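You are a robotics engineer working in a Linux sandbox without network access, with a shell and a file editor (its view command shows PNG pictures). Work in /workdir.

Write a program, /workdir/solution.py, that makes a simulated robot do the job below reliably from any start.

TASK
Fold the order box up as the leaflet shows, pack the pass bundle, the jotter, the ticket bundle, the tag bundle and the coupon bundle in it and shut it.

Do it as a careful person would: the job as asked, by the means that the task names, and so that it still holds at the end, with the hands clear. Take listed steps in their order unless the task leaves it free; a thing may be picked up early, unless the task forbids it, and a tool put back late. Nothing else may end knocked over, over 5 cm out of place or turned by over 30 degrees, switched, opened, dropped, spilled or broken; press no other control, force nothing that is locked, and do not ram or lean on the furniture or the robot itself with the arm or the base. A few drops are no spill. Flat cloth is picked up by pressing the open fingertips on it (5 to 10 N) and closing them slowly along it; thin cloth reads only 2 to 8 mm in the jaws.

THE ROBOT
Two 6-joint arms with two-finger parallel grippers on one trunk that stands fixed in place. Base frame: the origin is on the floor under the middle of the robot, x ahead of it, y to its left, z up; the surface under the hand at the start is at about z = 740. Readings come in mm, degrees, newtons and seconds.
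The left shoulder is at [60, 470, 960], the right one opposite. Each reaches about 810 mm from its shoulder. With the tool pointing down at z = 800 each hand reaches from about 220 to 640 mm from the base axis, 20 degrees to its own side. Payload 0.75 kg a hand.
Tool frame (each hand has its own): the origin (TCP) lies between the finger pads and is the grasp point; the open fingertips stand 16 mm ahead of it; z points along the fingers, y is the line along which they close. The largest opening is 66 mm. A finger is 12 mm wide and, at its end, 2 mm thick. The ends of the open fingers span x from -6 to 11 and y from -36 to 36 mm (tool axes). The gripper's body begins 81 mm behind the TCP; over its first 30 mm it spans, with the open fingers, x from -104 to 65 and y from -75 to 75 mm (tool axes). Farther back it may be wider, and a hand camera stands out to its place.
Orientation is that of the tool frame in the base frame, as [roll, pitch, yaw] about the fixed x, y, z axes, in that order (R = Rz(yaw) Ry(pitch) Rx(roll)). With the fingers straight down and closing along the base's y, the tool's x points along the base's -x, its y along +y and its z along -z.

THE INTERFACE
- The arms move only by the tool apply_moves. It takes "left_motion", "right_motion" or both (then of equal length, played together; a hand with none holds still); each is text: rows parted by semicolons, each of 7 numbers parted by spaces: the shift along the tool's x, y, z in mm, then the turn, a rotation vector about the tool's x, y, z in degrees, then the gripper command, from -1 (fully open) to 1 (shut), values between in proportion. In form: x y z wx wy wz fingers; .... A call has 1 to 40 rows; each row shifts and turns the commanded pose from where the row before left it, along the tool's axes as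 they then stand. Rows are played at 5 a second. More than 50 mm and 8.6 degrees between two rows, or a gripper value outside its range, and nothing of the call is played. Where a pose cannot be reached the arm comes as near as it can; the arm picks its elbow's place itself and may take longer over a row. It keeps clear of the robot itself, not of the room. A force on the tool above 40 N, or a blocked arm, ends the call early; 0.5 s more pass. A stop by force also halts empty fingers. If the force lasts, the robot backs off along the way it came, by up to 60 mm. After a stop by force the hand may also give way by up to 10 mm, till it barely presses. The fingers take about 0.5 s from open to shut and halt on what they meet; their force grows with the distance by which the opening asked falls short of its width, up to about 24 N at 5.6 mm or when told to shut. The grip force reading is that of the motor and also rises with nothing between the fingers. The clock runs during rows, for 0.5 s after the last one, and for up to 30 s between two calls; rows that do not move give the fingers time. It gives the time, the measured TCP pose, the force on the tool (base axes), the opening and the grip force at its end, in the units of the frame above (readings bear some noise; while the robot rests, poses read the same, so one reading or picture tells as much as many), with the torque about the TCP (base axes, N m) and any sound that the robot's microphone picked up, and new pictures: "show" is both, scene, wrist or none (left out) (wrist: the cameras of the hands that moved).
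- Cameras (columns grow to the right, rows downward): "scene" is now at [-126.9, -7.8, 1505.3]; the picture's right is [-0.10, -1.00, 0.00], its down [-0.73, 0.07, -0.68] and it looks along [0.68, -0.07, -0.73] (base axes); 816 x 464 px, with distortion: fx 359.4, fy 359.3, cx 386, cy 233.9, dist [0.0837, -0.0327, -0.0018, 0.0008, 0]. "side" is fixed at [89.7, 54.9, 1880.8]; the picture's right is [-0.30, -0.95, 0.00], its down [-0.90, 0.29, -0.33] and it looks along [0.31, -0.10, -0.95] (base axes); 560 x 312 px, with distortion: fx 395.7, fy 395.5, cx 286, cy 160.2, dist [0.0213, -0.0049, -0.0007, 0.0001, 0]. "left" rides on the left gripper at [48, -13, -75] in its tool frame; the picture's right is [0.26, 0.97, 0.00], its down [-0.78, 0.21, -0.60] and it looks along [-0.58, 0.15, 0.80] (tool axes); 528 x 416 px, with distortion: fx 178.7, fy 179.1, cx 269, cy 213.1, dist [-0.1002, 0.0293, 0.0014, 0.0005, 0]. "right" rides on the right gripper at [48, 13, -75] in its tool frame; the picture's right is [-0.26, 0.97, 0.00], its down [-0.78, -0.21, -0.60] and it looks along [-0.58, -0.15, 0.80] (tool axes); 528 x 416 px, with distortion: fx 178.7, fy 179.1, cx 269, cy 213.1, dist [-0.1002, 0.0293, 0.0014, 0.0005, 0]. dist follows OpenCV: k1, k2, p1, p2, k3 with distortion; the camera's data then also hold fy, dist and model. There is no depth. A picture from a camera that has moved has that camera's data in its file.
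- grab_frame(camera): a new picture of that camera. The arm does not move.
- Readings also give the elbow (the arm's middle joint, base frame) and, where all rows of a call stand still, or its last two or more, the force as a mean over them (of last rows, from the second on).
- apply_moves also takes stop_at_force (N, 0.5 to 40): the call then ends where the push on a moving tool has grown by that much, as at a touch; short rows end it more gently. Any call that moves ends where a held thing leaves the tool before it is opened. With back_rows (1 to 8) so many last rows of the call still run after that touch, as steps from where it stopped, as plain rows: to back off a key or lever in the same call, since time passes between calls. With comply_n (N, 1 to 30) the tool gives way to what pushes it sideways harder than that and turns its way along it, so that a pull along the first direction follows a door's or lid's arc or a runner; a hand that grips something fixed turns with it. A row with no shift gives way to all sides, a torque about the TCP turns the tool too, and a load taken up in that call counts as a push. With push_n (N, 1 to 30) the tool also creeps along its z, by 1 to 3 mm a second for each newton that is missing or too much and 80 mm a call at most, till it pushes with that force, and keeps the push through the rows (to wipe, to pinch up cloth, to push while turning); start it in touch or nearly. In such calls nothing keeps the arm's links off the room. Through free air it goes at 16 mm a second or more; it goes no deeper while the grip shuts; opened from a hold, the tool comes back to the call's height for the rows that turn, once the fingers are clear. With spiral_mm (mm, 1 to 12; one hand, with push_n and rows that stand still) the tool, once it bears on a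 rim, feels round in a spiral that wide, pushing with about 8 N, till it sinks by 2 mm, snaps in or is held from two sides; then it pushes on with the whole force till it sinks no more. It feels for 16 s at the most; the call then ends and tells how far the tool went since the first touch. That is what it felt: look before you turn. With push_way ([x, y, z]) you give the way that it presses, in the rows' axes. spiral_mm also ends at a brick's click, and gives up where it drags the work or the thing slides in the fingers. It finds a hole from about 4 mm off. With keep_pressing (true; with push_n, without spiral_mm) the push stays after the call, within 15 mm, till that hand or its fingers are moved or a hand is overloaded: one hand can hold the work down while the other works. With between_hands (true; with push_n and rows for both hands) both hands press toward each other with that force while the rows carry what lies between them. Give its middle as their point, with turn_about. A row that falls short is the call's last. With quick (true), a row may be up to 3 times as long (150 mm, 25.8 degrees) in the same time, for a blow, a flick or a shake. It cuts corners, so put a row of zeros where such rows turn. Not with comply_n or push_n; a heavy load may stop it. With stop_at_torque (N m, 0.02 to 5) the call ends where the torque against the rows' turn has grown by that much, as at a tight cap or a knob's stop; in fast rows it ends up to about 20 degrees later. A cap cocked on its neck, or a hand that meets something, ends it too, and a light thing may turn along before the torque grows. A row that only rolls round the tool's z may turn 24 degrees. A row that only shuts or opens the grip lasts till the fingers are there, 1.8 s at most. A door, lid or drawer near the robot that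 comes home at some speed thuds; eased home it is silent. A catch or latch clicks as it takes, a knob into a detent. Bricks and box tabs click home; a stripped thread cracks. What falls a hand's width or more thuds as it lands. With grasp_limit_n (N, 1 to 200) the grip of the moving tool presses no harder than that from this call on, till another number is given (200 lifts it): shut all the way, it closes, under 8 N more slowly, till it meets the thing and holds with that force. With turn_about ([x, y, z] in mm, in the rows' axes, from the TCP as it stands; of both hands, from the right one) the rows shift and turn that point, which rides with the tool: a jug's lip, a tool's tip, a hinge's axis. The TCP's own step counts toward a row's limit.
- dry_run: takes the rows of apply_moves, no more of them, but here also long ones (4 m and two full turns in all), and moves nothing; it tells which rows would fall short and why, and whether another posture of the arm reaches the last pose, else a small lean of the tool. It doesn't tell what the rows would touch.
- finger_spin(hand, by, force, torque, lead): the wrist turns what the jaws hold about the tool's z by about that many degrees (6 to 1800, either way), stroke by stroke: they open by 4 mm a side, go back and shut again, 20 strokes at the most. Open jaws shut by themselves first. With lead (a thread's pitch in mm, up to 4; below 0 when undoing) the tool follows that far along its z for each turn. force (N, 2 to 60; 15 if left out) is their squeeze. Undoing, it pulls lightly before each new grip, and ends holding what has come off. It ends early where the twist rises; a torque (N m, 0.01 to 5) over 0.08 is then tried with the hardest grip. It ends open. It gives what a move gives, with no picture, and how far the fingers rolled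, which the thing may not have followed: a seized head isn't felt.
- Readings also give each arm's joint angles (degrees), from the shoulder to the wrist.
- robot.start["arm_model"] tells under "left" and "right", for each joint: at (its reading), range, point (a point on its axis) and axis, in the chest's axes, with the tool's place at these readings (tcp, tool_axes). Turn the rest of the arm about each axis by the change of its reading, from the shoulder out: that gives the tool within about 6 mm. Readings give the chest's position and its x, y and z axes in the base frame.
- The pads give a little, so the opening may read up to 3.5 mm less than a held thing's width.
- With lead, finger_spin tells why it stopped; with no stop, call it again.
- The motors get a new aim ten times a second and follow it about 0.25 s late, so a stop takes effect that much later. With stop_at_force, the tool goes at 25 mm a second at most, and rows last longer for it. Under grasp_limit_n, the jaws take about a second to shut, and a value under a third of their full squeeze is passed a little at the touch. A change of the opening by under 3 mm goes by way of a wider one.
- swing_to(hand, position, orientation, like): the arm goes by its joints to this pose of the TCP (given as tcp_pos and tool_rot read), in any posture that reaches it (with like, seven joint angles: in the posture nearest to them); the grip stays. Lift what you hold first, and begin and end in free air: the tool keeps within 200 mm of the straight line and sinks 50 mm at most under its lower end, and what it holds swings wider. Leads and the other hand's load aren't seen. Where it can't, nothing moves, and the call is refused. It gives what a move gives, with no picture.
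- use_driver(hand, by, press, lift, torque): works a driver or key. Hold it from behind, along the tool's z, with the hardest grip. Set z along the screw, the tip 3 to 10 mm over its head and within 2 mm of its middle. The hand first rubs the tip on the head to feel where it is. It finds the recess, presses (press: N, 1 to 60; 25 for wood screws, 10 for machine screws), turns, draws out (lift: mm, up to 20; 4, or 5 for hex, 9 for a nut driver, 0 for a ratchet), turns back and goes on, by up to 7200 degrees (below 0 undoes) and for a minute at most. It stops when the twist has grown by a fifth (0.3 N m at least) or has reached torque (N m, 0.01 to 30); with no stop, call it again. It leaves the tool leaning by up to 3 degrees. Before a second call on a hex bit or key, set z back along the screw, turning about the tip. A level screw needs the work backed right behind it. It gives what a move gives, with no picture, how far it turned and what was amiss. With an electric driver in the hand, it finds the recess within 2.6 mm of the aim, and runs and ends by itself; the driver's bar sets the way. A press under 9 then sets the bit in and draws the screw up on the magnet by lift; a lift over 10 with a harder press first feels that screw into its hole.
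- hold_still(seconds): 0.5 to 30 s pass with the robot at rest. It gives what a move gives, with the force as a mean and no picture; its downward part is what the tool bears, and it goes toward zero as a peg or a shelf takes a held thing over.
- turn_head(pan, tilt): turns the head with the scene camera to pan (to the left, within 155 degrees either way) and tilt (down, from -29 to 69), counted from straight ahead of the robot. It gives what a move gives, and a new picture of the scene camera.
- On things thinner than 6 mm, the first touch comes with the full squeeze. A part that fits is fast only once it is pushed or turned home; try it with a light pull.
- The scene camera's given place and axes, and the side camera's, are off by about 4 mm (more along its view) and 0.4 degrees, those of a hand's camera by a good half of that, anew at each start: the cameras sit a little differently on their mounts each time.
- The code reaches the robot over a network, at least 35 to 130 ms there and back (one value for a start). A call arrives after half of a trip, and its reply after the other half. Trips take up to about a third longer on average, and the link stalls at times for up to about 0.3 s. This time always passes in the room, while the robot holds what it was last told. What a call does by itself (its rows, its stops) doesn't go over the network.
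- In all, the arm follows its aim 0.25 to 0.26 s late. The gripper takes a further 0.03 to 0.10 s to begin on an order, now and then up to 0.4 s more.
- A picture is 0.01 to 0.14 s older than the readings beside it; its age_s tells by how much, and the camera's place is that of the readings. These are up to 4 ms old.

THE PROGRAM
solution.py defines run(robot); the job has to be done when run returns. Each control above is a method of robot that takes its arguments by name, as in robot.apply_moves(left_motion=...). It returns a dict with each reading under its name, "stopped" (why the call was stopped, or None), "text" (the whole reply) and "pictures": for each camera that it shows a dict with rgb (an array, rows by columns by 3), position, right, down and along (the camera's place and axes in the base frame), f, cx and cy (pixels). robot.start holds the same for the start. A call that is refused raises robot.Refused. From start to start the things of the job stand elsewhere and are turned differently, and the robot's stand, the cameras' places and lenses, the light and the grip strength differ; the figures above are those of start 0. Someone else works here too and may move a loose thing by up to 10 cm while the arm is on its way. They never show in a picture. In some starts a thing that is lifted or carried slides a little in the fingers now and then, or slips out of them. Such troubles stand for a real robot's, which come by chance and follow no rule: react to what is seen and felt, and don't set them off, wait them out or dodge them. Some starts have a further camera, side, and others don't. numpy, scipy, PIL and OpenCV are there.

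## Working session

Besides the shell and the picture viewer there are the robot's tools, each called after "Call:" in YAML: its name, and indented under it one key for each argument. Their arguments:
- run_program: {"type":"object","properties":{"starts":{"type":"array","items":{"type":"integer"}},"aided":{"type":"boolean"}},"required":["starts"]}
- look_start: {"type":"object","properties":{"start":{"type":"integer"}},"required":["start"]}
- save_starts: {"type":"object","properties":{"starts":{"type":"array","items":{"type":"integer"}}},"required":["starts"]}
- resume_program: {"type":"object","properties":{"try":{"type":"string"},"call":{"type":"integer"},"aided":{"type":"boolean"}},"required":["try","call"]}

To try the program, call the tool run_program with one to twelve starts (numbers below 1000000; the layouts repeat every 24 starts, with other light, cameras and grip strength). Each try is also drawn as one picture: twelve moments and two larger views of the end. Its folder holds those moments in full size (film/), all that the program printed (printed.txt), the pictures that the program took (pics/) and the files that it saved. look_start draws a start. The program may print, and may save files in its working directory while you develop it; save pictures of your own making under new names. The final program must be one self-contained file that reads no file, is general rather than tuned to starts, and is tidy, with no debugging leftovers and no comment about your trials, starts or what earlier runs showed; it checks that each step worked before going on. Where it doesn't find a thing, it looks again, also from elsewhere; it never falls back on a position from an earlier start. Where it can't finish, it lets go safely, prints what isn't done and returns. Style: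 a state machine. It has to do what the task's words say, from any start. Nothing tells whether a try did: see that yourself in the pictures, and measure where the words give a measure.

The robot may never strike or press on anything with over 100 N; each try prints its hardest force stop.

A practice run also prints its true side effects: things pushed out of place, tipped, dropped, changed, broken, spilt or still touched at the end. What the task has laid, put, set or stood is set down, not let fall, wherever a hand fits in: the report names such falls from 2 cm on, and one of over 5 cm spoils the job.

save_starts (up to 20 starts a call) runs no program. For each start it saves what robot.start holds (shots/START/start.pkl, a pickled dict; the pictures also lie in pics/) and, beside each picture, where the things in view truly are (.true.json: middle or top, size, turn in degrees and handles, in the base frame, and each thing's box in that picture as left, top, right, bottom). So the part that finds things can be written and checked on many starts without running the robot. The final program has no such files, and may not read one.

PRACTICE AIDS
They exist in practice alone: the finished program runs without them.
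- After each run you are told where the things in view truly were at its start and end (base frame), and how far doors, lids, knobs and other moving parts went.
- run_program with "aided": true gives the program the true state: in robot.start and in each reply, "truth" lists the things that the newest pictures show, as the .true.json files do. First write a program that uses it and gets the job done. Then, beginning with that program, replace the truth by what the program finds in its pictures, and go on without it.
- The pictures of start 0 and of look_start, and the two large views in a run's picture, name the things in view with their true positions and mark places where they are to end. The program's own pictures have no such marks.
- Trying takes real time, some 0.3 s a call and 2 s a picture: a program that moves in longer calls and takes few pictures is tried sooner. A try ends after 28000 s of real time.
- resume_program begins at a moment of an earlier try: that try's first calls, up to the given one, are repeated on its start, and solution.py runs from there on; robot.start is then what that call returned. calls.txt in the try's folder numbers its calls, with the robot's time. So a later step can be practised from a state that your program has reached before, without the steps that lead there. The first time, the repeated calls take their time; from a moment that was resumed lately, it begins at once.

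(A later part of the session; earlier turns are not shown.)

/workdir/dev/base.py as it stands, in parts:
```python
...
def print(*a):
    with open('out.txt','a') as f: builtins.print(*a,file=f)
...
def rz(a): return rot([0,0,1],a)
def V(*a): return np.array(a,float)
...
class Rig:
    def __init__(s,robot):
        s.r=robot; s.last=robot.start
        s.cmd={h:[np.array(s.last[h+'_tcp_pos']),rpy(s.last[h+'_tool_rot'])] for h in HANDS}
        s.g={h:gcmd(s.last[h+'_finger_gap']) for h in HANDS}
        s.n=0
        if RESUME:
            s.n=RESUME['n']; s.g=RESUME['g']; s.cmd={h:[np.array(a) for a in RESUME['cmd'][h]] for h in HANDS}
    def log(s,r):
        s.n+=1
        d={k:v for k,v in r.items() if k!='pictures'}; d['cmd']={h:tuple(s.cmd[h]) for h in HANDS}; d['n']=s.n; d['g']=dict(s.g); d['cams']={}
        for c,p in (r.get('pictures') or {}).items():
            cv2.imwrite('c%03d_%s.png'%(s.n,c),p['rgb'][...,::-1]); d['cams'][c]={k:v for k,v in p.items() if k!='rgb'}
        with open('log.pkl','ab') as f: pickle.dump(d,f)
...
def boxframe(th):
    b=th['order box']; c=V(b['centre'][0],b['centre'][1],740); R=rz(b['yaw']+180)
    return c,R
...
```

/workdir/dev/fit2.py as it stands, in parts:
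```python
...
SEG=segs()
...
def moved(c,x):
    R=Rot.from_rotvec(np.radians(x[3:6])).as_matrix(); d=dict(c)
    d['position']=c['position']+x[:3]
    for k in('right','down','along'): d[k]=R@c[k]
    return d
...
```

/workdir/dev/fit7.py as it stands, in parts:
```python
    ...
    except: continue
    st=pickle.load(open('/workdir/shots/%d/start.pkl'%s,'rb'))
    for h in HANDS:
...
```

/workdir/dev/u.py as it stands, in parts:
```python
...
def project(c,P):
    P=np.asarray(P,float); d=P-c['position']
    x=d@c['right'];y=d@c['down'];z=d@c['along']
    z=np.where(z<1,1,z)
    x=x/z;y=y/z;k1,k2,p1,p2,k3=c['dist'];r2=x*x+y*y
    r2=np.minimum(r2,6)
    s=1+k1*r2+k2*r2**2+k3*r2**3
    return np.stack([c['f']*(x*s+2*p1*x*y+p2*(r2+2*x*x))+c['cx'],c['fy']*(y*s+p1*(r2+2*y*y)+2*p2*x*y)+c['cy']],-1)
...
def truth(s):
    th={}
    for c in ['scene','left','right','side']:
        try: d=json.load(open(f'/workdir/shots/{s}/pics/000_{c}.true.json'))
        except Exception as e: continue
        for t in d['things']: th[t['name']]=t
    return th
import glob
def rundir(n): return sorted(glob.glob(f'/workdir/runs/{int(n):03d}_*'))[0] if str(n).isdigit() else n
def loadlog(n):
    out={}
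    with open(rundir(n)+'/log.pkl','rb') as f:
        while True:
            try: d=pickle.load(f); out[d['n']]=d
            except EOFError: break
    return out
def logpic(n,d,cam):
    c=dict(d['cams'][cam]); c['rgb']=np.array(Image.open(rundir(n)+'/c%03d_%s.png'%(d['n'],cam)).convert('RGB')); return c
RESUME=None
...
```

View /workdir/pics/a.png

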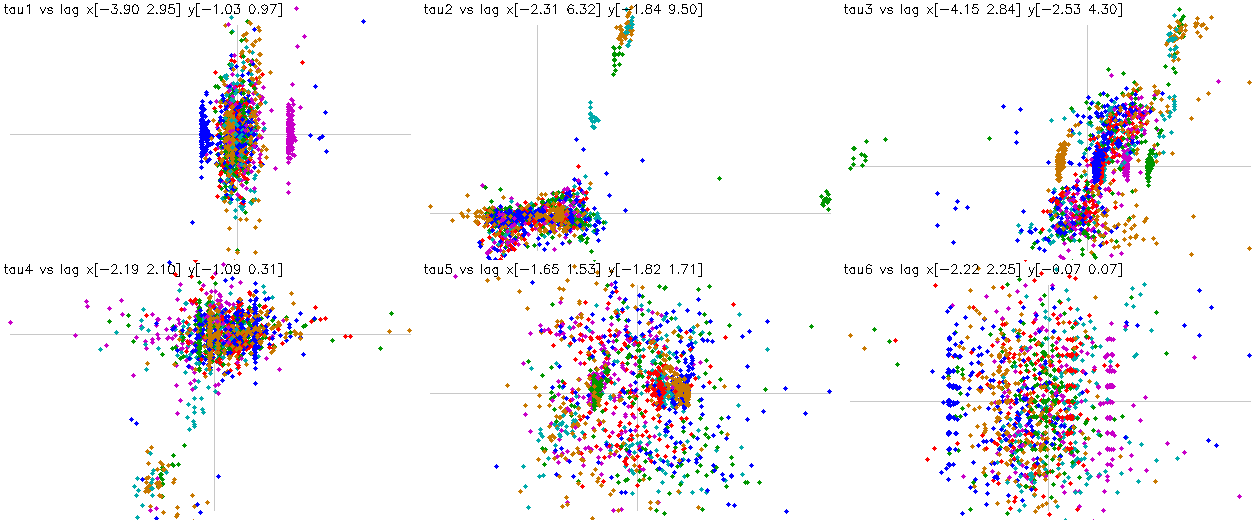

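```bash
cd /workdir/dev; cat > mosaic.py <<'E'
from fit2 import *
F=pickle.load(open('fit2.pkl','rb'))
res=0.4; xs=np.arange(-165,165,res); ys=np.arange(-375,220,res)
acc=np.zeros((len(xs),len(ys),3),np.float32); wt=np.zeros((len(xs),len(ys)),np.float32)
for s in (23,):
    run='/workdir/runs/013_start%d'%s; th=truth(s); o,B=boxframe(th)
    v=np.array(th['order box front wall']['centre'])-th['order box lid']['centre']; B=rz(np.degrees(np.arctan2(-v[0],v[1])))
    P=o+V(0,0,3)+xs[::-1,None,None]*B[:,0]+ys[None,::-1,None]*B[:,1]
    for (s2,h,k),f in F.items():
        if s2!=s or f['n']<120 or f['frac']<0.75: continue
        c=moved(logpic(run,f['d'],h),f['x']); uv=project(c,P).astype(np.float32)
        im=cv2.remap(c['rgb'],uv[...,0],uv[...,1],cv2.INTER_CUBIC).astype(np.float32)
        lum=c['rgb'].mean(2); ok=cv2.erode((lum>np.percentile(lum,90)*0.4).astype(np.uint8)|(1-cv2.morphologyEx((lum<np.percentile(lum,90)*0.4).astype(np.uint8),cv2.MORPH_OPEN,np.ones((11,11),np.uint8))),np.ones((9,9),np.uint8))
        m=cv2.remap(ok,uv[...,0],uv[...,1],cv2.INTER_NEAREST)
        d=P-c['position']; r=np.linalg.norm(d,axis=2); w=m*((d@c['along'])/r>0.6)*(-d[...,2]/r*100/r)**5
        acc+=im*w[...,None]; wt+=w
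im=(acc/(wt[...,None]+1e-12)).clip(0,255).astype(np.uint8)
for a,b in SEG:
    for m in (1,):
        for p in (a,b): cv2.circle(im,(int((ys[-1]-p[1])/res),int((xs[-1]-m*p[0])/res)),2,(255,0,0),-1)
Image.fromarray(im).save('../pics/a.png')
E
python3 mosaic.py
```

```text
(no output)
```

View /workdir/pics/a.png

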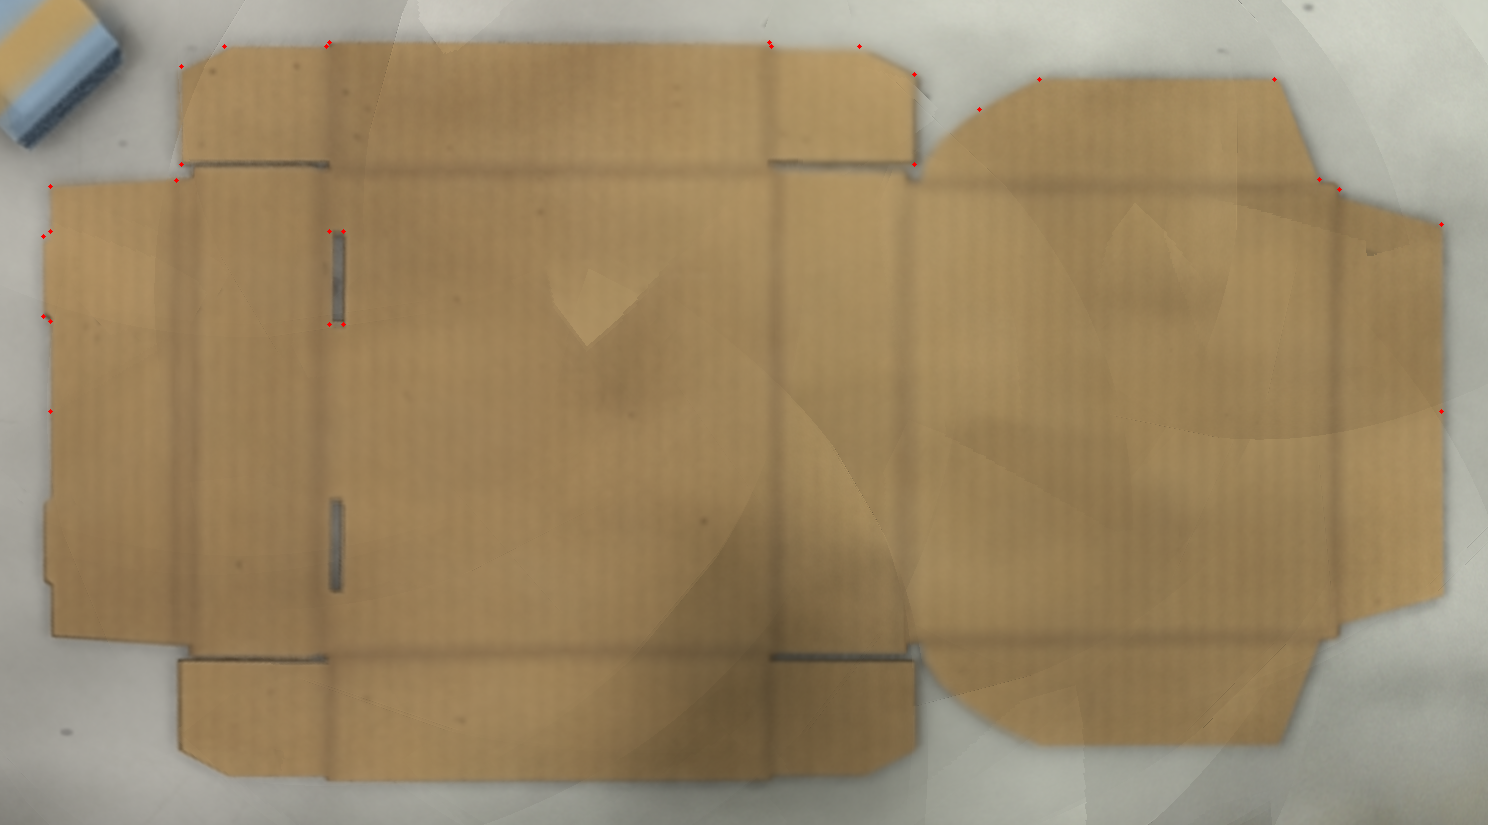

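```bash
mkdir -p /workdir/src; cd /workdir/src; cat > a_geom.py <<'E'
import cv2
import numpy as np
from scipy.ndimage import map_coordinates
from scipy.spatial.transform import Rotation

# ---------------------------------------------------------------- geometry
# Lengths are in mm, angles in degrees, forces in newtons.

HANDS = ("left", "right")
TABLE = 740.0
RAD = np.pi / 180


def vec(*values):
    return np.array(values, float)


def unit(v):
    return v / (np.linalg.norm(v, axis=-1, keepdims=True) + 1e-12)


def turn(rotvec):
    """Rotation matrix of a rotation vector."""
    return cv2.Rodrigues(np.asarray(rotvec, float) * RAD)[0]


def rotvec(matrix):
    return Rotation.from_matrix(matrix).as_rotvec() / RAD


def rx(angle):
    return turn([angle, 0, 0])


def ry(angle):
    return turn([0, angle, 0])


def rz(angle):
    return turn([0, 0, angle])


def wrap(angle, period=360):
    return (angle + period / 2) % period - period / 2


UP = vec(0, 0, 1)
DOWN = ry(180)

# -------------------------------------------------------------- kinematics

SHOULDER = {"left": vec(60, 470, 960), "right": vec(60, -470, 960)}
UPPER_ARM, FOREARM, HAND, ELBOW_OFFSET = 305.94, 300.0, 199.7, 11.31
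FINGER_TIP = 16.0
WIDEST = 66.0


def chain(hand, q):
    """TCP, tool axes, and a point on each joint's axis with its direction."""
    shoulder = SHOULDER[hand]
    waist = rz(q[0])
    elbow = shoulder + waist @ ry(q[1] + ELBOW_OFFSET)[:, 2] * UPPER_ARM
    fore = waist @ ry(q[1] + q[2])
    wrist = elbow + fore[:, 2] * FOREARM
    rolled = fore @ rz(q[3])
    tool = rolled @ ry(q[4]) @ rz(q[5])
    points = np.array([shoulder, shoulder, elbow, wrist, wrist, wrist])
    axes = np.array([UP, waist[:, 1], waist[:, 1], fore[:, 2], rolled[:, 1], tool[:, 2]])
    return wrist + tool[:, 2] * HAND, tool, points, axes


def joint_angles(hand, position, axes):
    """Inverse kinematics with the elbow up and the wrist not flipped."""
    d = position - axes[:, 2] * HAND - SHOULDER[hand]
    span = min(np.linalg.norm(d), UPPER_ARM + FOREARM - 0.2)
    waist = np.arctan2(d[1], d[0]) / RAD
    lean = np.arctan2(np.hypot(d[0], d[1]), d[2])
    lean -= np.arccos((UPPER_ARM**2 + span**2 - FOREARM**2) / (2 * UPPER_ARM * span))
    bend = np.pi - np.arccos((UPPER_ARM**2 + FOREARM**2 - span**2) / (2 * UPPER_ARM * FOREARM))
    m = (rz(waist) @ ry((lean + bend) / RAD)).T @ axes
    wrist = vec(np.arctan2(m[1, 2], m[0, 2]), np.arccos(np.clip(m[2, 2], -1, 1)),
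                np.arctan2(m[2, 1], -m[2, 0])) / RAD
    return np.r_[waist, lean / RAD - ELBOW_OFFSET, bend / RAD + ELBOW_OFFSET, wrist]


def reach_margin(hand, position, axes):
    """How far (roughly in degrees) a pose lies inside the arm's limits."""
    q = joint_angles(hand, position, axes)
    span = np.linalg.norm(position - axes[:, 2] * HAND - SHOULDER[hand])
    return min((604 - span) / 3, 70 - q[1], q[1] + 104, 178 - q[2], 126 - q[4], q[4] - 5,
               175 - abs(q[3]), 175 - abs(q[5]))


def read_pose(reply, hand):
    axes = Rotation.from_euler("xyz", reply[hand + "_tool_rot"], degrees=True).as_matrix()
    return np.array(reply[hand + "_tcp_pos"], float), axes


E
cat > b_box.py <<'E'
# ------------------------------------------------------------ the box model
# Box frame: the origin lies on the table under the middle of the base,
# X points to the far side wall, Y to the front wall, Z up.

CARD = 3.0
SIDE_X, WALL_Y, EAR_Y, WALL_HEIGHT = 96.5, 91.5, 88.0, 51.0
TOP_Y, INNER_Y, INNER_END = 142.5, 149.2, 199.5
LID_Y, WING_X, WING_END, FLAP_Y, FLAP_END = -142.6, 91.8, 133.2, -315.7, -357.5
NEAR, FAR = -1, 1
FRONT, BACK = 1, -1


class Panel:
    """A convex piece of the blank, hinged to its parent."""

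    def __init__(self, parent, hinge, outward, outline):
        self.parent = parent
        self.hinge = vec(*hinge, 0)
        self.axis = np.cross(vec(*outward, 0), UP)
        self.corners = np.array(outline, float)
        self.sides = np.roll(self.corners, -1, 0) - self.corners
        normals = unit(self.sides[:, ::-1] * [1, -1])
        self.normals = normals * np.sign(normals[0] @ (self.corners[0] - self.corners.mean(0)))
        self.limits = (self.normals * self.corners).sum(1)

    def contains(self, points, margin=0.0):
        return (points[..., :2] @ self.normals.T < self.limits + margin).all(-1)


def make_panels():
    def both(*half):
        return list(half) + [(-x, y) for x, y in half[::-1]]

    panels = {
        "base": Panel(None, (0, 0), (0, 1), both((SIDE_X, -WALL_Y), (SIDE_X, WALL_Y))),
        "front": Panel("base", (0, WALL_Y), (0, 1), both((97.5, WALL_Y), (97.5, TOP_Y))),
        "top": Panel("front", (0, TOP_Y), (0, 1), both((92.6, TOP_Y), (92.6, INNER_Y))),
        "inner": Panel("top", (0, INNER_Y), (0, 1), both((92.6, INNER_Y), (90, INNER_END))),
        "back": Panel("base", (0, -WALL_Y), (0, -1), both((97.5, -WALL_Y), (97.5, LID_Y))),
        "lid": Panel("back", (0, LID_Y), (0, -1), both((WING_X, LID_Y), (WING_X, FLAP_Y))),
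        "flap": Panel("lid", (0, FLAP_Y), (0, -1), both((85.6, FLAP_Y), (75, FLAP_END))),
    }
    side = [(SIDE_X, -EAR_Y), (147.5, -EAR_Y), (147.5, EAR_Y), (SIDE_X, EAR_Y)]
    ear = [(99.6, EAR_Y), (146, EAR_Y), (146, 127), (135, 146.7), (99.6, 146.7)]
    wing = [(WING_X, -148), (112.5, -162.4), (126.3, -180.4), (WING_END, -196.4),
            (WING_END, -293), (WING_X, -308.6)]
    for s in (NEAR, FAR):
        panels["side", s] = Panel("base", (s * SIDE_X, 0), (s, 0), [(s * x, y) for x, y in side])
        panels["wing", s] = Panel("lid", (s * WING_X, 0), (s, 0), [(s * x, y) for x, y in wing])
        for e in (FRONT, BACK):
            panels["ear", s, e] = Panel(("side", s), (0, e * EAR_Y), (0, e),
                                        [(s * x, e * y) for x, y in ear])
    return panels


PANELS = make_panels()
NAMES = list(PANELS)


def panel_frames(place, angles):
    """For each panel the axes and origin that carry its flat drawing into the room."""
    frames = {"base": (rz(place[2]), vec(place[0], place[1], TABLE + CARD / 2))}
    for name, angle in zip(NAMES[1:], angles):
        panel = PANELS[name]
        axes, origin = frames[panel.parent]
        folded = axes @ turn(panel.axis * angle)
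        frames[name] = folded, origin + (axes - folded) @ panel.hinge
    return frames


def make_rim():
    """Points along all panels' edges: panel number, place and outward normal."""
    rim = []
    for number, panel in enumerate(PANELS.values()):
        for corner, side, normal in zip(panel.corners, panel.sides, panel.normals):
            length = np.linalg.norm(side)
            for along in np.linspace(3, length - 3, int(length / 6) if length > 12 else 0):
                rim.append([number, *(corner + side * along / length), 0, *normal, 0])
    rim = np.array(rim)
    return rim[:, 0].astype(int), rim[:, 1:4], rim[:, 4:]


RIM_PANEL, RIM_POINT, RIM_NORMAL = make_rim()


def card_depth(frames, eye, rays):
    """Distance along each ray to the nearest panel (inf where it meets none)."""
    depth = np.full(len(rays), np.inf)
    for name, (axes, origin) in frames.items():
        start, way = (eye - origin) @ axes, rays @ axes
        for face in (-CARD / 2, CARD / 2):
            distance = (face - start[2]) / (way[:, 2] + 1e-9)
            hit = (distance > 0) & PANELS[name].contains(start + distance[:, None] * way)
            depth = np.where(hit, np.minimum(depth, distance), depth)
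    return depth


E
cat > c_vision.py <<'E'
# ------------------------------------------------------------------ seeing

class View:
    """One picture with its camera's data and the arms' readings."""

    def __init__(self, camera, picture, reply):
        self.camera = camera
        self.rgb = np.asarray(picture["rgb"])
        self.position = np.array(picture["position"], float)
        self.axes = np.array([picture["right"], picture["down"], picture["along"]], float).T
        self.focal = vec(picture["f"], picture.get("fy", picture["f"]))
        self.centre = vec(picture["cx"], picture["cy"])
        self.dist = picture.get("dist", [0] * 5)
        self.tools = {hand: read_pose(reply, hand) for hand in HANDS}
        self.joints = {hand: joint_angles(hand, *self.tools[hand]) for hand in HANDS}
        self.gaps = {hand: reply[hand + "_finger_gap"] for hand in HANDS}
        smooth = cv2.GaussianBlur(self.rgb.astype(np.float32), (0, 0), 0.7)
        self.light = smooth.mean(2)
        self.warmth = (smooth[..., 0] - smooth[..., 2]) / (3 * self.light + 30)

    def project(self, pose, points):
        local = (points - pose[0]) @ pose[1]
        depth = np.maximum(local[..., 2], 1)
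        x, y = local[..., 0] / depth, local[..., 1] / depth
        k1, k2, p1, p2, k3 = self.dist
        r2 = np.minimum(x * x + y * y, 5)
        scale = 1 + r2 * (k1 + r2 * (k2 + r2 * k3))
        u = x * scale + 2 * p1 * x * y + p2 * (r2 + 2 * x * x)
        v = y * scale + 2 * p2 * x * y + p1 * (r2 + 2 * y * y)
        return np.stack([u, v], -1) * self.focal + self.centre

    def shows(self, pose, points, border=4):
        pixels = self.project(pose, points)
        size = vec(*self.light.shape[::-1])
        ahead = unit(points - pose[0]) @ pose[1][:, 2] > 0.45
        return ahead & (pixels > border).all(-1) & (pixels < size - 1 - border).all(-1)


def sample(image, pixels):
    return map_coordinates(image, [pixels[..., 1], pixels[..., 0]], order=1, mode="nearest")


def hand_spheres(gap):
    """The gripper as spheres (x, y, z, radius) in its tool frame."""
    spheres = [(0, y, -93, 24) for y in (-60, -30, 0, 30, 60)]
    spheres += [(0, 0, z, 38) for z in (-120, -155, -190)]
    spheres += [(-50, 0, -120, 24), (-84, 0, -116, 30)]
    for s in (-1, 1):
        for z in (13, 7, 0, -8, -17, -27, -38, -50, -65):
            taper = min(16 - z, 70) / 74
            spheres.append((3, s * (gap / 2 + 1 + 8 * taper), z, 5.5 + 15 * taper))
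    return np.array(spheres, float)


PLACE, ANGLES = slice(0, 3), slice(3, 17)
ARM = {"left": slice(17, 26), "right": slice(26, 35)}
MOUNT = {"left": slice(35, 41), "right": slice(41, 47), "scene": slice(47, 53), "side": slice(53, 59)}
JITTER = vec(0.4, 0.4, 0.4, 0.15, 0.15, 0.15)
EDGE_NOISE = 1.5


def slot(name):
    return 2 + NAMES.index(name)


class Estimate:
    """Box place, crease angles and the errors of arms and cameras, with their covariance.

    It is kept up to date by fitting the model's outline to the card's outline in pictures.
    """

    def __init__(self):
        self.x = np.zeros(59)
        spread = np.zeros(59)
        spread[PLACE] = 10, 10, 3
        spread[ANGLES] = 0.05
        for hand in HANDS:
            spread[ARM[hand]] = 1.2, 1.2, 1.2, 2.5, 2.5, 2.5, 6, 6, 6
            spread[MOUNT[hand]] = 2, 2, 2.5, 0.25, 0.25, 0.25
        for camera in ("scene", "side"):
            spread[MOUNT[camera]] = 3, 3, 6, 0.35, 0.35, 0.35
        self.cov = np.diag(spread**2)

    def angle(self, name):
        return self.x[slot(name)]

    def suppose(self, name, angle, spread):
        """Take a crease to be at this angle, give or take the spread."""
        i = slot(name)
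        self.x[i] = angle
        self.cov[i, :] = self.cov[:, i] = 0
        self.cov[i, i] = spread**2

    def loosen(self, shift, yaw):
        """Allow for the box having slid and turned."""
        self.cov[PLACE, PLACE] += np.diag([shift**2, shift**2, yaw**2])

    def frames(self, x=None):
        x = self.x if x is None else x
        return panel_frames(x[PLACE], x[ANGLES])

    def arm(self, hand, joints, x=None):
        """Where the tool and the joints truly are at these joint readings."""
        error = (self.x if x is None else x)[ARM[hand]]
        position, axes, points, _ = chain(hand, joints + error[:6])
        return position + error[6:], axes, points + error[6:]

    def reading(self, hand, position, axes):
        """The joint readings at which the tool truly has this pose."""
        error = self.x[ARM[hand]]
        return joint_angles(hand, position - error[6:], axes) - error[:6]

    def camera(self, view, x=None, jitter=np.zeros(6)):
        x = self.x if x is None else x
        position, axes = view.position, view.axes
        if view.camera in HANDS:
            read_position, read_axes = view.tools[view.camera]
            true_position, true_axes, _ = self.arm(view.camera, view.joints[view.camera], x)
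            change = true_axes @ read_axes.T
            position, axes = true_position + change @ (position - read_position), change @ axes
        error = x[MOUNT[view.camera]] + jitter
        return position + axes @ error[:3], axes @ turn(error[3:])

    def robot_hides(self, view, eye, points, margin):
        """Which points lie behind (or in line with) a part of the robot."""
        spheres = []
        for hand in HANDS:
            position, axes, joints = self.arm(hand, view.joints[hand])
            local = hand_spheres(view.gaps[hand])
            if hand == view.camera:
                local = local[local[:, 2] > -70]
            else:
                local = np.vstack([local, (50, 0, -80, 30)])
                local[:, 3] += margin
                for a, b in (joints[1:3], joints[2:4]):
                    spheres += [(*(a + (b - a) * t), 42 + margin) for t in np.linspace(0, 1, 8)]
            spheres += list(np.c_[position + local[:, :3] @ axes.T, local[:, 3] + 1])
        spheres = np.array(spheres)
        centres = spheres[:, :3] - eye
        along = unit(points - eye) @ centres.T
        miss = (centres**2).sum(1) - along**2
        return ((along > 0) & (miss < spheres[:, 3]**2)).any(1)

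    def outline(self, view, x, jitter, reach):
        """The model's edge points that this view should show against something other than card."""
        frames = self.frames(x)
        pose = self.camera(view, x, jitter)
        axes = np.array([frames[name][0] for name in NAMES])[RIM_PANEL]
        origins = np.array([frames[name][1] for name in NAMES])[RIM_PANEL]
        carry = lambda v: np.einsum("nij,nj->ni", axes, v)
        normals, faces = carry(RIM_NORMAL), axes[:, :, 2]
        sight = unit(pose[0] - origins - carry(RIM_POINT))
        facing, edge_on = (faces * sight).sum(1), (normals * sight).sum(1)
        local = RIM_POINT - np.outer(np.sign(facing * edge_on), UP) * CARD / 2
        points = origins + carry(local)
        tangents = np.cross(faces, normals)
        outward = unit(np.cross(tangents, sight))
        outward *= np.sign((outward * normals).sum(1))[:, None]
        keep = view.shows(pose, points)
        scale = np.linalg.norm(points - pose[0], axis=1)[:, None] / view.focal[0]
        for step in (1.5, 2 + reach / 2):
            rays = unit(points + outward * (0.7 + scale * step) - pose[0])
            keep &= np.isinf(card_depth(frames, pose[0], rays))
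        keep &= ~self.robot_hides(view, pose[0], points, 4 + reach / 2)
        keep &= (points[:, 0] - 180) * (pose[0][2] - 833) > (180 - pose[0][0]) * (833 - points[:, 2])
        pixels = view.project(pose, points)
        across = unit(view.project(pose, points + tangents) - pixels)[:, ::-1] * [1, -1]
        across *= np.sign((across * (view.project(pose, points + outward) - pixels)).sum(1))[:, None]
        return RIM_PANEL[keep], local[keep], pixels[keep], across[keep]

    @staticmethod
    def edge_offsets(view, pixels, across, reach):
        """How far out along each normal the card ends, and whether an edge was found there."""
        steps = np.arange(-reach - 1, reach + 1.01, 0.5)
        profile = sample(view.warmth, pixels[:, None] + steps[:, None] * across[:, None])
        drop = profile[:, :-4] - profile[:, 4:]
        steps = steps[2:-2]
        best = (drop * (1 - 0.4 * (steps / reach)**2)).argmax(1)
        peak = drop[np.arange(len(best)), best]
        weight = np.maximum(drop - 0.6 * peak[:, None], 0) * (abs(steps - steps[best, None]) <= 2)
        offsets = (weight * steps).sum(1) / (weight.sum(1) + 1e-9)
        return offsets, (peak > 0.03) & (best > 0) & (best < len(steps) - 1)

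    def fit(self, views, reaches=(8, 5, 3, 3)):
        """Fit the estimate to the views; gives the share of the outline that then matches."""
        size = len(self.x)
        total = size + 6 * len(views)
        prior = np.zeros((total, total))
        prior[:size, :size] = np.linalg.inv(self.cov)
        prior[size:, size:] = np.diag(np.tile(JITTER, len(views))**-2.0)
        mean = np.r_[self.x, np.zeros(total - size)]
        state = mean.copy()
        for reach in reaches:
            terms = [self.linearise(view, state, size + 6 * k, reach) for k, view in enumerate(views)]
            slopes, offsets, found = (np.concatenate(part) for part in zip(*terms))
            step = np.zeros(total)
            for width in (reach, reach / 2, reach / 4, max(reach / 6, 0.6)):
                misses = offsets - slopes @ step
                weights = found / (1 + (misses / width)**2)**2 / EDGE_NOISE**2
                information = prior + slopes.T @ (slopes * weights[:, None])
                step = np.linalg.solve(information, slopes.T @ (weights * offsets) + prior @ (mean - state))
            state += step
            self.x = state[:size].copy()
        self.cov = np.linalg.inv(information)[:size, :size]
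        self.misses = misses, found
        return np.mean(found & (abs(misses) < 1.5)) if len(found) else 0.0

    def linearise(self, view, state, first, reach):
        """Edge offsets in one view and their slopes by the state."""
        size, own = len(self.x), slice(first, first + 6)
        panel, local, pixels, across = self.outline(view, state[:size], state[own], reach)

        def placed(s):
            frames = self.frames(s)
            axes = np.array([frames[name][0] for name in NAMES])[panel]
            return np.array([frames[name][1] for name in NAMES])[panel] + np.einsum("nij,nj->ni", axes, local)

        points, pose = placed(state), self.camera(view, state, state[own])
        parts = [PLACE, ANGLES, MOUNT[view.camera], own] + [ARM[view.camera]] * (view.camera in HANDS)
        slopes = np.zeros((len(panel), len(state)))
        for i in np.r_[tuple(parts)]:
            nudged = state.copy()
            nudged[i] += 0.01
            if i < ANGLES.stop:
                moved = view.project(pose, placed(nudged))
            else:
                moved = view.project(self.camera(view, nudged, nudged[own]), points)
            slopes[:, i] = ((moved - pixels) * across).sum(1) / 0.01
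        return (slopes, *self.edge_offsets(view, pixels, across, reach))


def top_view(estimate, view, height, xs, ys):
    """The picture redrawn on a level plane (rows along x), and where the plane is seen."""
    points = np.stack([*np.meshgrid(xs, ys, indexing="ij"), np.full((len(xs), len(ys)), height)], -1)
    pose = estimate.camera(view)
    pixels = view.project(pose, points).astype(np.float32)
    seen = view.shows(pose, points, 1)
    seen &= ~estimate.robot_hides(view, pose[0], points.reshape(-1, 3), 8).reshape(seen.shape)
    seen &= (points[..., 0] - 180) * (pose[0][2] - 833) > (180 - pose[0][0]) * (833 - height)
    return cv2.remap(view.rgb, pixels[..., 0], pixels[..., 1], cv2.INTER_LINEAR).astype(np.float32), seen


def find_blank(estimate, view):
    """Place (x, y, yaw) of the flat blank in a wide view, and how well it matches (0 to 1)."""
    cell = 5.0
    xs, ys = np.arange(-200, 1100, cell), np.arange(-750, 750, cell)
    rgb, seen = top_view(estimate, view, TABLE + CARD, xs, ys)
    warmth = (rgb[..., 0] - rgb[..., 2]) / (rgb.sum(2) + 30)
    middle = seen & (abs(xs - 430) < 200)[:, None] & (abs(ys) < 450)
    table, card = np.percentile(warmth[middle], (25, 88))
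    vote = (np.clip((warmth - table) / (card - table), 0, 1) * 2 - 1) * seen
    grid = np.stack(np.meshgrid(*[np.arange(-80, 81) * cell] * 2, indexing="ij"), -1)
    best = (-1, None)
    for yaw in range(-180, 180, 4):
        flat = grid @ rz(yaw)[:2, :2]
        inside = np.any([panel.contains(flat, 1.5) for panel in PANELS.values()], 0).astype(np.uint8)
        shape = 2.0 * inside - cv2.dilate(inside, np.ones((9, 9), np.uint8))
        scores = cv2.matchTemplate(vote.astype(np.float32), shape.astype(np.float32), cv2.TM_CCORR)
        i, j = np.unravel_index(scores.argmax(), scores.shape)
        score = scores[i, j] / abs(shape).sum()
        if score > best[0]:
            best = score, vec(xs[i + 80], ys[j + 80], yaw)
    return best[1], best[0]


E
cd ../dev; cat > v.py <<'E'
import json,pickle,glob,sys,time
from PIL import Image
for _f in ('a_geom','b_box','c_vision'): exec(compile(open('/workdir/src/%s.py'%_f).read(),_f,'exec'))
np.set_printoptions(precision=1,suppress=True,linewidth=200)
def truth(s):
    th={}
    for c in ['scene','left','right','side']:
        try: d=json.load(open(f'/workdir/shots/{s}/pics/000_{c}.true.json'))
        except Exception as e: continue
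        for t in d['things']: th[t['name']]=t
    return th
def rundir(n):
    if str(n).isdigit(): return sorted(glob.glob(f'/workdir/runs/{int(n):03d}_*'))[0]
    if ':' in n: a,b=n.split(':'); return f'/workdir/runs/{int(a):03d}_start{b}'
    return n
def loadlog(n):
    out={}
    with open(rundir(n)+'/log.pkl','rb') as f:
        while True:
            try: d=pickle.load(f); out[d['n']]=d
            except EOFError: break
    return out
def logview(n,d,cam):
    c=dict(d['cams'][cam]); c['rgb']=np.array(Image.open(rundir(n)+'/c%03d_%s.png'%(d['n'],cam)).convert('RGB')); return View(cam,c,d)
def startview(s,cam):
    st=pickle.load(open('/workdir/shots/%d/start.pkl'%s,'rb')); return View(cam,st['pictures'][cam],st)
def overlay(E,v,k=2):
    im=cv2.resize(v.rgb,None,fx=k,fy=k,interpolation=cv2.INTER_CUBIC)
    pn,loc,px,ac=E.outline(v,E.x,np.zeros(6),3); off,f=E.edge_offsets(v,px,ac,3)
    for p,o,g in zip(px,off,f): cv2.circle(im,tuple(int(a*k+k/2) for a in p),1,(0,255,0) if g and abs(o)<1.5 else (255,0,0),-1)
    return im
E
cat > t1.py <<'E'
from v import *
for s in range(24):
    E=Estimate(); v=startview(s,'scene'); t=time.process_time(); pl,sc=find_blank(E,v); E.x[PLACE]=pl; t1=time.process_time()-t
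    q=E.fit([v]); b=truth(s)['order box']
    print(s,pl,'%.2f %.2f'%(sc,q),E.x[:3]-vec(*b['centre'][:2],wrap(b['yaw']+180)),'%.1fs %.1fs'%(t1,time.process_time()-t))
E
python3 t1.py
```

```text
Traceback (most recent call last):
  File "/workdir/dev/t1.py", line 4, in <module>
    q=E.fit([v]); b=truth(s)['order box']
  File "c_vision", line 194, in fit
  File "c_vision", line 219, in linearise
KeyError: 'scene'
```

```bash
cd /workdir/dev; python3 - <<'E'
p='/workdir/src/c_vision.py'; s=open(p).read()
s=s.replace("own] + [ARM[view.camera]] * (view.camera in HANDS)","own, ARM.get(view.camera, slice(0, 0))]")
open(p,'w').write(s)
E
python3 t1.py
```

```text
0 [425. -10.  16.] 0.87 1.00 [-2.4  2.3 -0.1] 1.2s 1.3s
1 [390.  80.   8.] 0.85 0.99 [ 7.3 -0.8  0. ] 1.1s 1.1s
2 [415.  85.   8.] 0.80 1.00 [2.3 6.4 0.3] 1.1s 1.1s
3 [460.  60.  -8.] 0.78 0.99 [-4.   4.1  0.3] 1.2s 1.2s
4 [465. -15.  -4.] 0.80 0.99 [-4.1 -3.5 -0.4] 1.0s 1.1s
5 [350.   5.  32.] 0.78 1.00 [-0.2  2.4  0. ] 1.0s 1.1s
6 [405. 190. -24.] 0.79 1.00 [-3.2  0.3 -0. ] 1.1s 1.2s
7 [390.  65.  20.] 0.85 0.99 [6.3 1.4 0.1] 1.1s 1.1s
8 [320. -30.   4.] 0.75 0.99 [-2.1 -6.2  0.4] 1.0s 1.1s
9 [380.  80.  20.] 0.86 1.00 [-3.1  4.4  0.4] 1.2s 1.2s
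10 [435.  60. -24.] 0.85 1.00 [ 5.9 -2.9 -0. ] 1.0s 1.1s
11 [405.  90. -28.] 0.77 1.00 [-4.8  3.8 -0.2] 1.0s 1.1s
12 [385. 165. -24.] 0.75 0.98 [10.4 -1.7  0.1] 1.1s 1.2s
13 [385. 130.  24.] 0.74 1.00 [-8.2  2.7  0.1] 1.0s 1.1s
14 [360. 160.   4.] 0.82 1.00 [ 7.5 -0.9 -0.6] 1.0s 1.1s
15 [460.  75.   4.] 0.82 0.99 [-2.9  4.2 -0.1] 1.1s 1.1s
16 [360. -30. -28.] 0.70 0.99 [ 2.9 -2.7  0.3] 1.0s 1.0s
17 [355. -60.  12.] 0.73 0.99 [ 1.   3.  -0.5] 0.9s 1.0s
18 [380. -60. -20.] 0.78 0.99 [-2.7  1.5 -0. ] 1.1s 1.2s
19 [325. -70.  16.] 0.76 1.00 [-2.9 -0.7 -0.1] 1.1s 1.1s
20 [350. 150. -20.] 0.69 1.00 [ 9.7  2.7 -0.1] 1.1s 1.1s
21 [440.  60. -28.] 0.79 0.99 [10.7  1.1 -0. ] 1.1s 1.1s
22 [ 410. -100.   -8.] 0.81 1.00 [8.3 4.8 0.2] 1.2s 1.2s
23 [370. 140.   0.] 0.85 1.00 [-1.3 11.5  0.2] 1.1s 1.1s
```

```bash
cd /workdir/dev; cat > t2.py <<'E'
from v import *
ims=[]
for s in (2,23,7):
    E=Estimate(); v=startview(s,'scene'); E.x[PLACE],sc=find_blank(E,v); E.fit([v]); run='13:%d'%s; L=loadlog(run); b=truth(s)['order box']
    for h in HANDS:
        vs=[logview(run,d,h) for d in L.values() if h in d['cams']]; out=[]
        for i,v in enumerate(vs):
            p0=E.arm(h,v.joints[h])[0]; q=E.fit([v],(24,16,10,5,3,3) if i<2 else (8,5,3,3)); out.append((q,len(E.misses[0]),np.linalg.norm(E.arm(h,v.joints[h])[0]-p0)))
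            if i in(3,7,len(vs)-1):
                T=np.array([E.arm(h,w.joints[h])[0]-E.x[:3]*[1,1,0] for w in vs]); out.append(T)
            if i==20: ims.append(overlay(E,v,1))
        Ts=[o for o in out if not isinstance(o,tuple)]; out=np.array([o for o in out if isinstance(o,tuple)])
        print(s,h,'match',(out[:14,0]*100).astype(int),'mean %.2f'%out[:,0].mean(),'n',int(out[:,1].mean()),'jump',out[:10,2])
        print('   arm',E.x[ARM[h]],'mount',E.x[MOUNT[h]],'tcp rms vs final after 4/8:',*[np.sqrt(((T-Ts[-1])**2).mean(0)) for T in Ts[:2]])
    print('   box err',E.x[:3]-vec(*b['centre'][:2],wrap(b['yaw']+180)))
Image.fromarray(np.vstack([np.hstack(ims[:3]),np.hstack(ims[3:])])).save('../pics/a.png')
E
time python3 t2.py
```

```text
2 left match [95 99 89 90 90 87 79 76 92 76 67 69 87 92] mean 0.84 n 122 jump [9.4 2.5 1.2 0.2 0.3 0.9 0.3 0.2 0.4 0.1]
   arm [ 0.9 -0.3  0.2 -1.9 -1.2  1.  -2.   2.5  1.4] mount [ 0.4 -1.7 -2.7 -0.2 -0.  -0. ] tcp rms vs final after 4/8: [0.9 0.5 0.8] [0.3 0.1 0.9]
2 right match [97 96 91 92 96 91 91 91 91 98 95 93 94 86] mean 0.93 n 103 jump [5.5 6.8 1.3 0.1 0.7 0.3 2.  0.4 0.3 0.7]
   arm [-0.4 -0.5  0.3  1.5  2.3 -3.3  8.8  0.3 -5.1] mount [ 0.7  2.2 -4.1 -0.1 -0.1 -0.1] tcp rms vs final after 4/8: [0.8 0.4 3.9] [0.8 0.4 1.4]
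   box err [-0.8  2.3 -0.2]
23 left match [96 90 98 96 70 84 85 82 77 68 92 91 87 93] mean 0.85 n 97 jump [19.8  6.2  1.6  0.2  2.4  0.1  0.4  0.1  0.2  0.1]
   arm [ 0.2  0.2  0.4 -0.3  2.3  0.2  5.3  7.4  2.8] mount [ 1.5 -1.6 -1.6 -0.1  0.1  0.1] tcp rms vs final after 4/8: [0.6 1.1 1.7] [0.3 0.4 0.6]
23 right match [95 95 94 95 97 93 96 96 93 87 90 91 94 96] mean 0.94 n 116 jump [17.3  1.6  2.1  0.2  0.3  1.6  0.1  0.1  0.2  0.4]
   arm [ 1.6 -0.7  0.3 -3.2 -1.8  1.2 -4.9  4.7 -4.9] mount [-0.9 -1.7 -2.5  0.   0.1  0.1] tcp rms vs final after 4/8: [0.4 0.4 0.8] [0.2 0.3 0.5]
   box err [-3.3  5.8  0.5]
7 left match [90 94 90 87 81 77 85 85 94 79 86 88 80 91] mean 0.87 n 122 jump [11.   2.9  1.1  0.7  1.1  0.5  1.   0.1  1.4  0.9]
   arm [-0.7  0.3  0.   2.5 -1.8  0.9 -0.3 -1.1  4.7] mount [ 0.8  0.1 -2.2 -0.   0.1  0.1] tcp rms vs final after 4/8: [1.  1.2 3.8] [1.1 0.6 2.4]
7 right match [ 95  89  93  91  77  97  73  70  87 100  92  87  97  89] mean 0.87 n 110 jump [5.6 1.5 0.6 0.3 0.3 0.5 1.7 0.3 0.4 0.3]
   arm [-0.6 -1.1  0.1  2.9  2.2 -4.5  7.4 -1.2 -7.6] mount [ 0.5 -2.6 -0.7 -0.3 -0.1 -0.2] tcp rms vs final after 4/8: [0.4 1.1 0.8] [1.  0.2 2. ]
   box err [ 2.5  1.5 -0.2]
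real	0m17.230s
user	0m17.278s
sys	0m0.549s
```

View /workdir/pics/a.png

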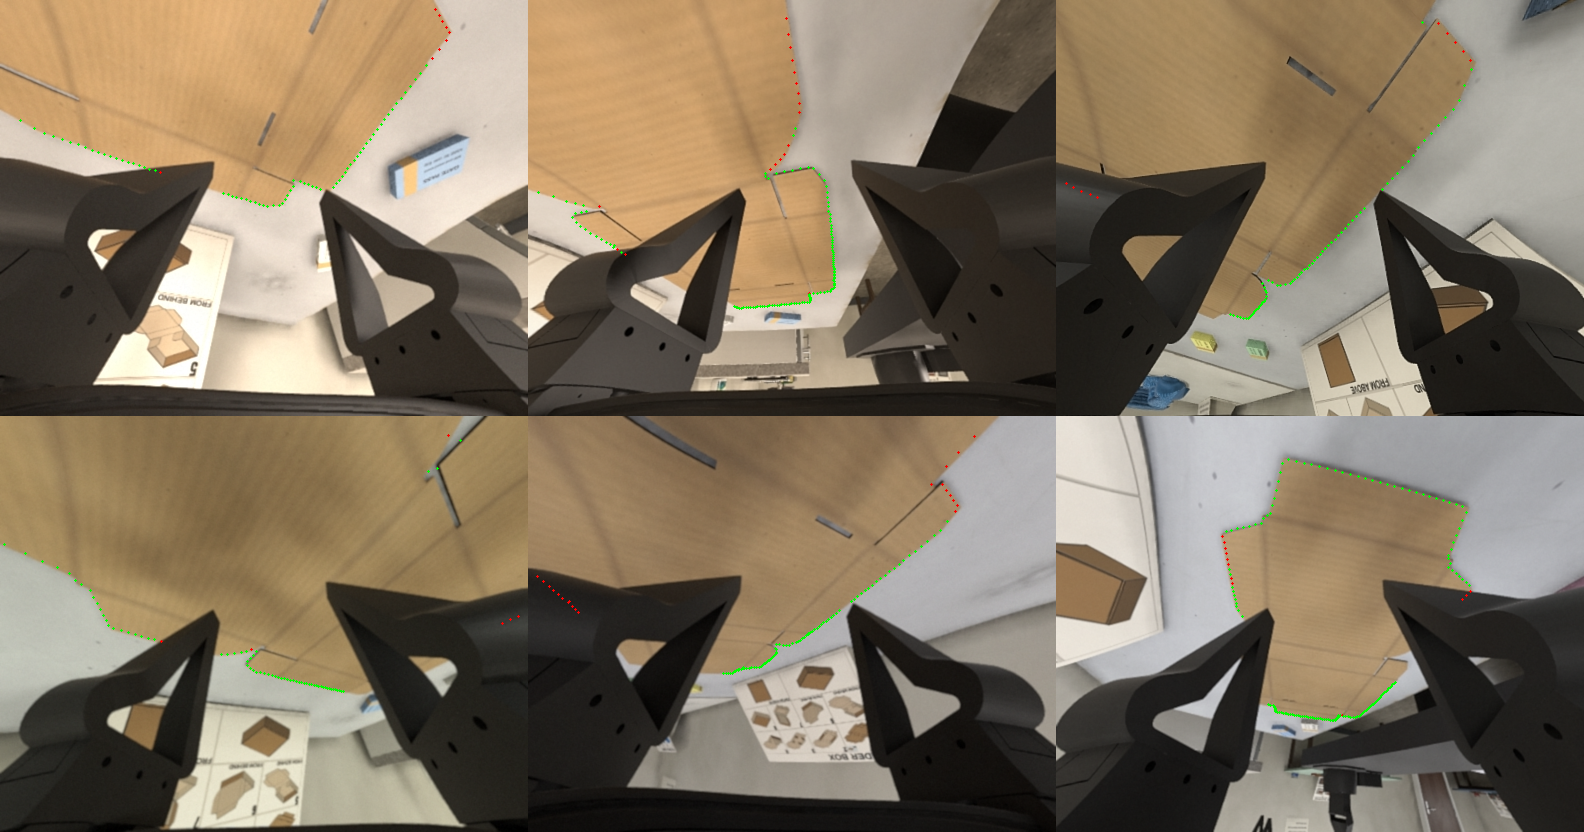

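```bash
cd /workdir/dev; cat > t3.py <<'E'
from v import *
import sys
H=[];G=[]; keys={}
rowsA=[];rowsb=[]
NT=80
Hs=np.zeros((NT,NT)); gs=np.zeros(NT); cnt=np.zeros(NT); allres=[]
for s in (2,23,7):
    E=Estimate(); v=startview(s,'scene'); E.x[PLACE],sc=find_blank(E,v); E.fit([v]); run='13:%d'%s; L=loadlog(run)
    vs=[logview(run,d,h) for h in HANDS for d in L.values() if h in d['cams']]
    seen={}
    for v in vs:
        seen[v.camera]=seen.get(v.camera,0)+1
        E.fit([v],(24,16,10,5,3,3) if seen[v.camera]<3 else (8,5,3,3))
    P0=Estimate().cov; n=59
    I=np.zeros((n+NT,n+NT)); g=np.zeros(n+NT); I[:n,:n]=np.linalg.inv(P0); m0=np.zeros(n); m0[:3]=E.x[:3]; g[:n]=I[:n,:n]@(m0-E.x)
    T=[]
    for v in vs:
        st=np.r_[E.x,np.zeros(6)]; J,off,f=E.linearise(v,st,59,5); pn,loc,px,ac=E.outline(v,E.x,np.zeros(6),5)
        pose=E.camera(v); fr=E.frames(); A=np.zeros((len(pn),NT))
        for i,(p,l) in enumerate(zip(pn,loc)):
            pan=PANELS[NAMES[p]]; e=np.abs(pan.normals@l[:2]-pan.limits).argmin(); nn=pan.normals[e]; mid=pan.corners[e]+pan.sides[e]/2
            key=(str(NAMES[p] if isinstance(NAMES[p],str) else NAMES[p][0]),round(abs(mid[0])),round(mid[1])); k=keys.setdefault(key,len(keys)+1)
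            ax,o=fr[NAMES[p]]; A[i,k]=(v.project(pose,o+ax@(l+vec(*nn,0)*.1))-px[i])@ac[i]/.1; A[i,0]=1; cnt[k]+=1
        T.append((np.c_[J[:,:59],A],J[:,59:],off,f))
    z=np.zeros(n+NT); js=[np.zeros(6) for t in T]; I0=I.copy(); g0=g.copy()
    for it in range(6):
        I=I0.copy(); g=g0.copy(); keep=[]
        for (A,Bj,off,f),j in zip(T,js):
            w=f/(1+((off-A@z-Bj@j)/(3 if it<2 else 1))**2)**2/1.5**2; C=np.linalg.inv(Bj.T@(Bj*w[:,None])+np.diag(JITTER**-2.)); AB=A.T@(Bj*w[:,None])
            I+=A.T@(A*w[:,None])-AB@C@AB.T; g+=A.T@(w*off)-AB@C@(Bj.T@(w*off)); keep.append((C,w))
        z=np.linalg.solve(I+np.diag(np.r_[np.zeros(n),np.ones(NT)/2**2]),g)
        js=[C@(Bj.T@(w*(off-A@z))) for (A,Bj,off,f),(C,w) in zip(T,keep)]
    r=np.concatenate([(off-A@z-Bj@j)[f] for (A,Bj,off,f),j in zip(T,js)])
    x=E.x+z[:n]; print(s,'mad %.2f'%(1.48*np.median(abs(r))),'jitter',np.std(js,0).round(2)*10,'bias px %.2f'%z[n],x[MOUNT['left']],x[MOUNT['right']],x[ARM['left']],x[ARM['right']])
    allres.append(z[n:])
for key,k in keys.items():
    if cnt[k]>60: print(key,int(cnt[k]),np.array(allres)[:,k])
E
time python3 t3.py
```

```text
2 mad 0.14 jitter [0.7 0.6 0.9 0.4 0.3 0.3] bias px -0.49 [ 0.3  0.4 -3.8  0.   0.   0. ] [ 1.2  1.1 -3.6 -0.1 -0.1 -0.1] [ 0.  -0.3  0.2 -1.9 -1.2  1.  -1.9  1.8 -1. ] [-1.  -0.1  0.3  1.5  2.1 -3.3  2.3 -0.2  0. ]
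23 mad 0.15 jitter [0.7 0.8 1.  0.4 0.5 0.4] bias px -0.48 [ 1.7 -0.8 -0.5  0.1  0.2  0.1] [-0.7 -2.5 -2.6 -0.   0.1  0.1] [ 0.6 -0.1  0.5 -0.2  2.3  0.4  3.4  0.   1. ] [ 1.7 -0.2  0.2 -3.3 -2.   1.2 -3.4  1.2  0.2]
7 mad 0.16 jitter [0.9 1.2 1.1 0.6 0.5 0.4] bias px -0.56 [ 0.6  1.3 -3.2  0.   0.1  0.1] [ 0.  -1.9 -1.1 -0.1 -0.1 -0.1] [-1.1  0.1 -0.2  2.6 -1.6  1.1 -3.1  0.4 -0.4] [-1.  -0.8  0.1  2.9  1.9 -4.6  3.5  0.  -3.9]
('front', 0, 142) 194 [1.2 1.  1.1]
('inner', 91, 174) 1723 [1.1 1.1 1. ]
('inner', 0, 200) 3415 [-1.1 -1.1 -1. ]
('lid', 0, -316) 286 [1.  1.1 0.9]
('flap', 80, -337) 1246 [1.5 1.5 1.7]
('flap', 0, -358) 2042 [1.5 1.4 1.4]
('side', 122, -88) 99 [1.6 1.8 2. ]
('side', 148, 0) 5851 [0.1 0.1 0.2]
('ear', 146, 108) 1184 [-0.3 -0.3 -0.3]
('ear', 140, 137) 620 [0.7 0.6 0.6]
('ear', 117, 147) 1085 [1.3 1.2 1.3]
('ear', 146, -108) 1233 [-0.3 -0.2 -0.1]
('ear', 140, -137) 614 [0.2 0.3 0.4]
('wing', 130, -188) 401 [1.  1.  1.1]
('wing', 133, -245) 2932 [1.9 1.9 2.2]
('wing', 112, -301) 1250 [0.9 1.  1. ]
('ear', 117, -147) 828 [0.6 0.4 0.5]
('lid', 92, -229) 422 [1.3 1.2 1.5]
('wing', 119, -171) 549 [1.4 1.4 1.6]
('wing', 102, -155) 422 [2.4 2.3 2.6]
('side', 122, 88) 111 [1.2 1.3 1. ]
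real	0m21.619s
user	0m21.922s
sys	0m0.554s
```

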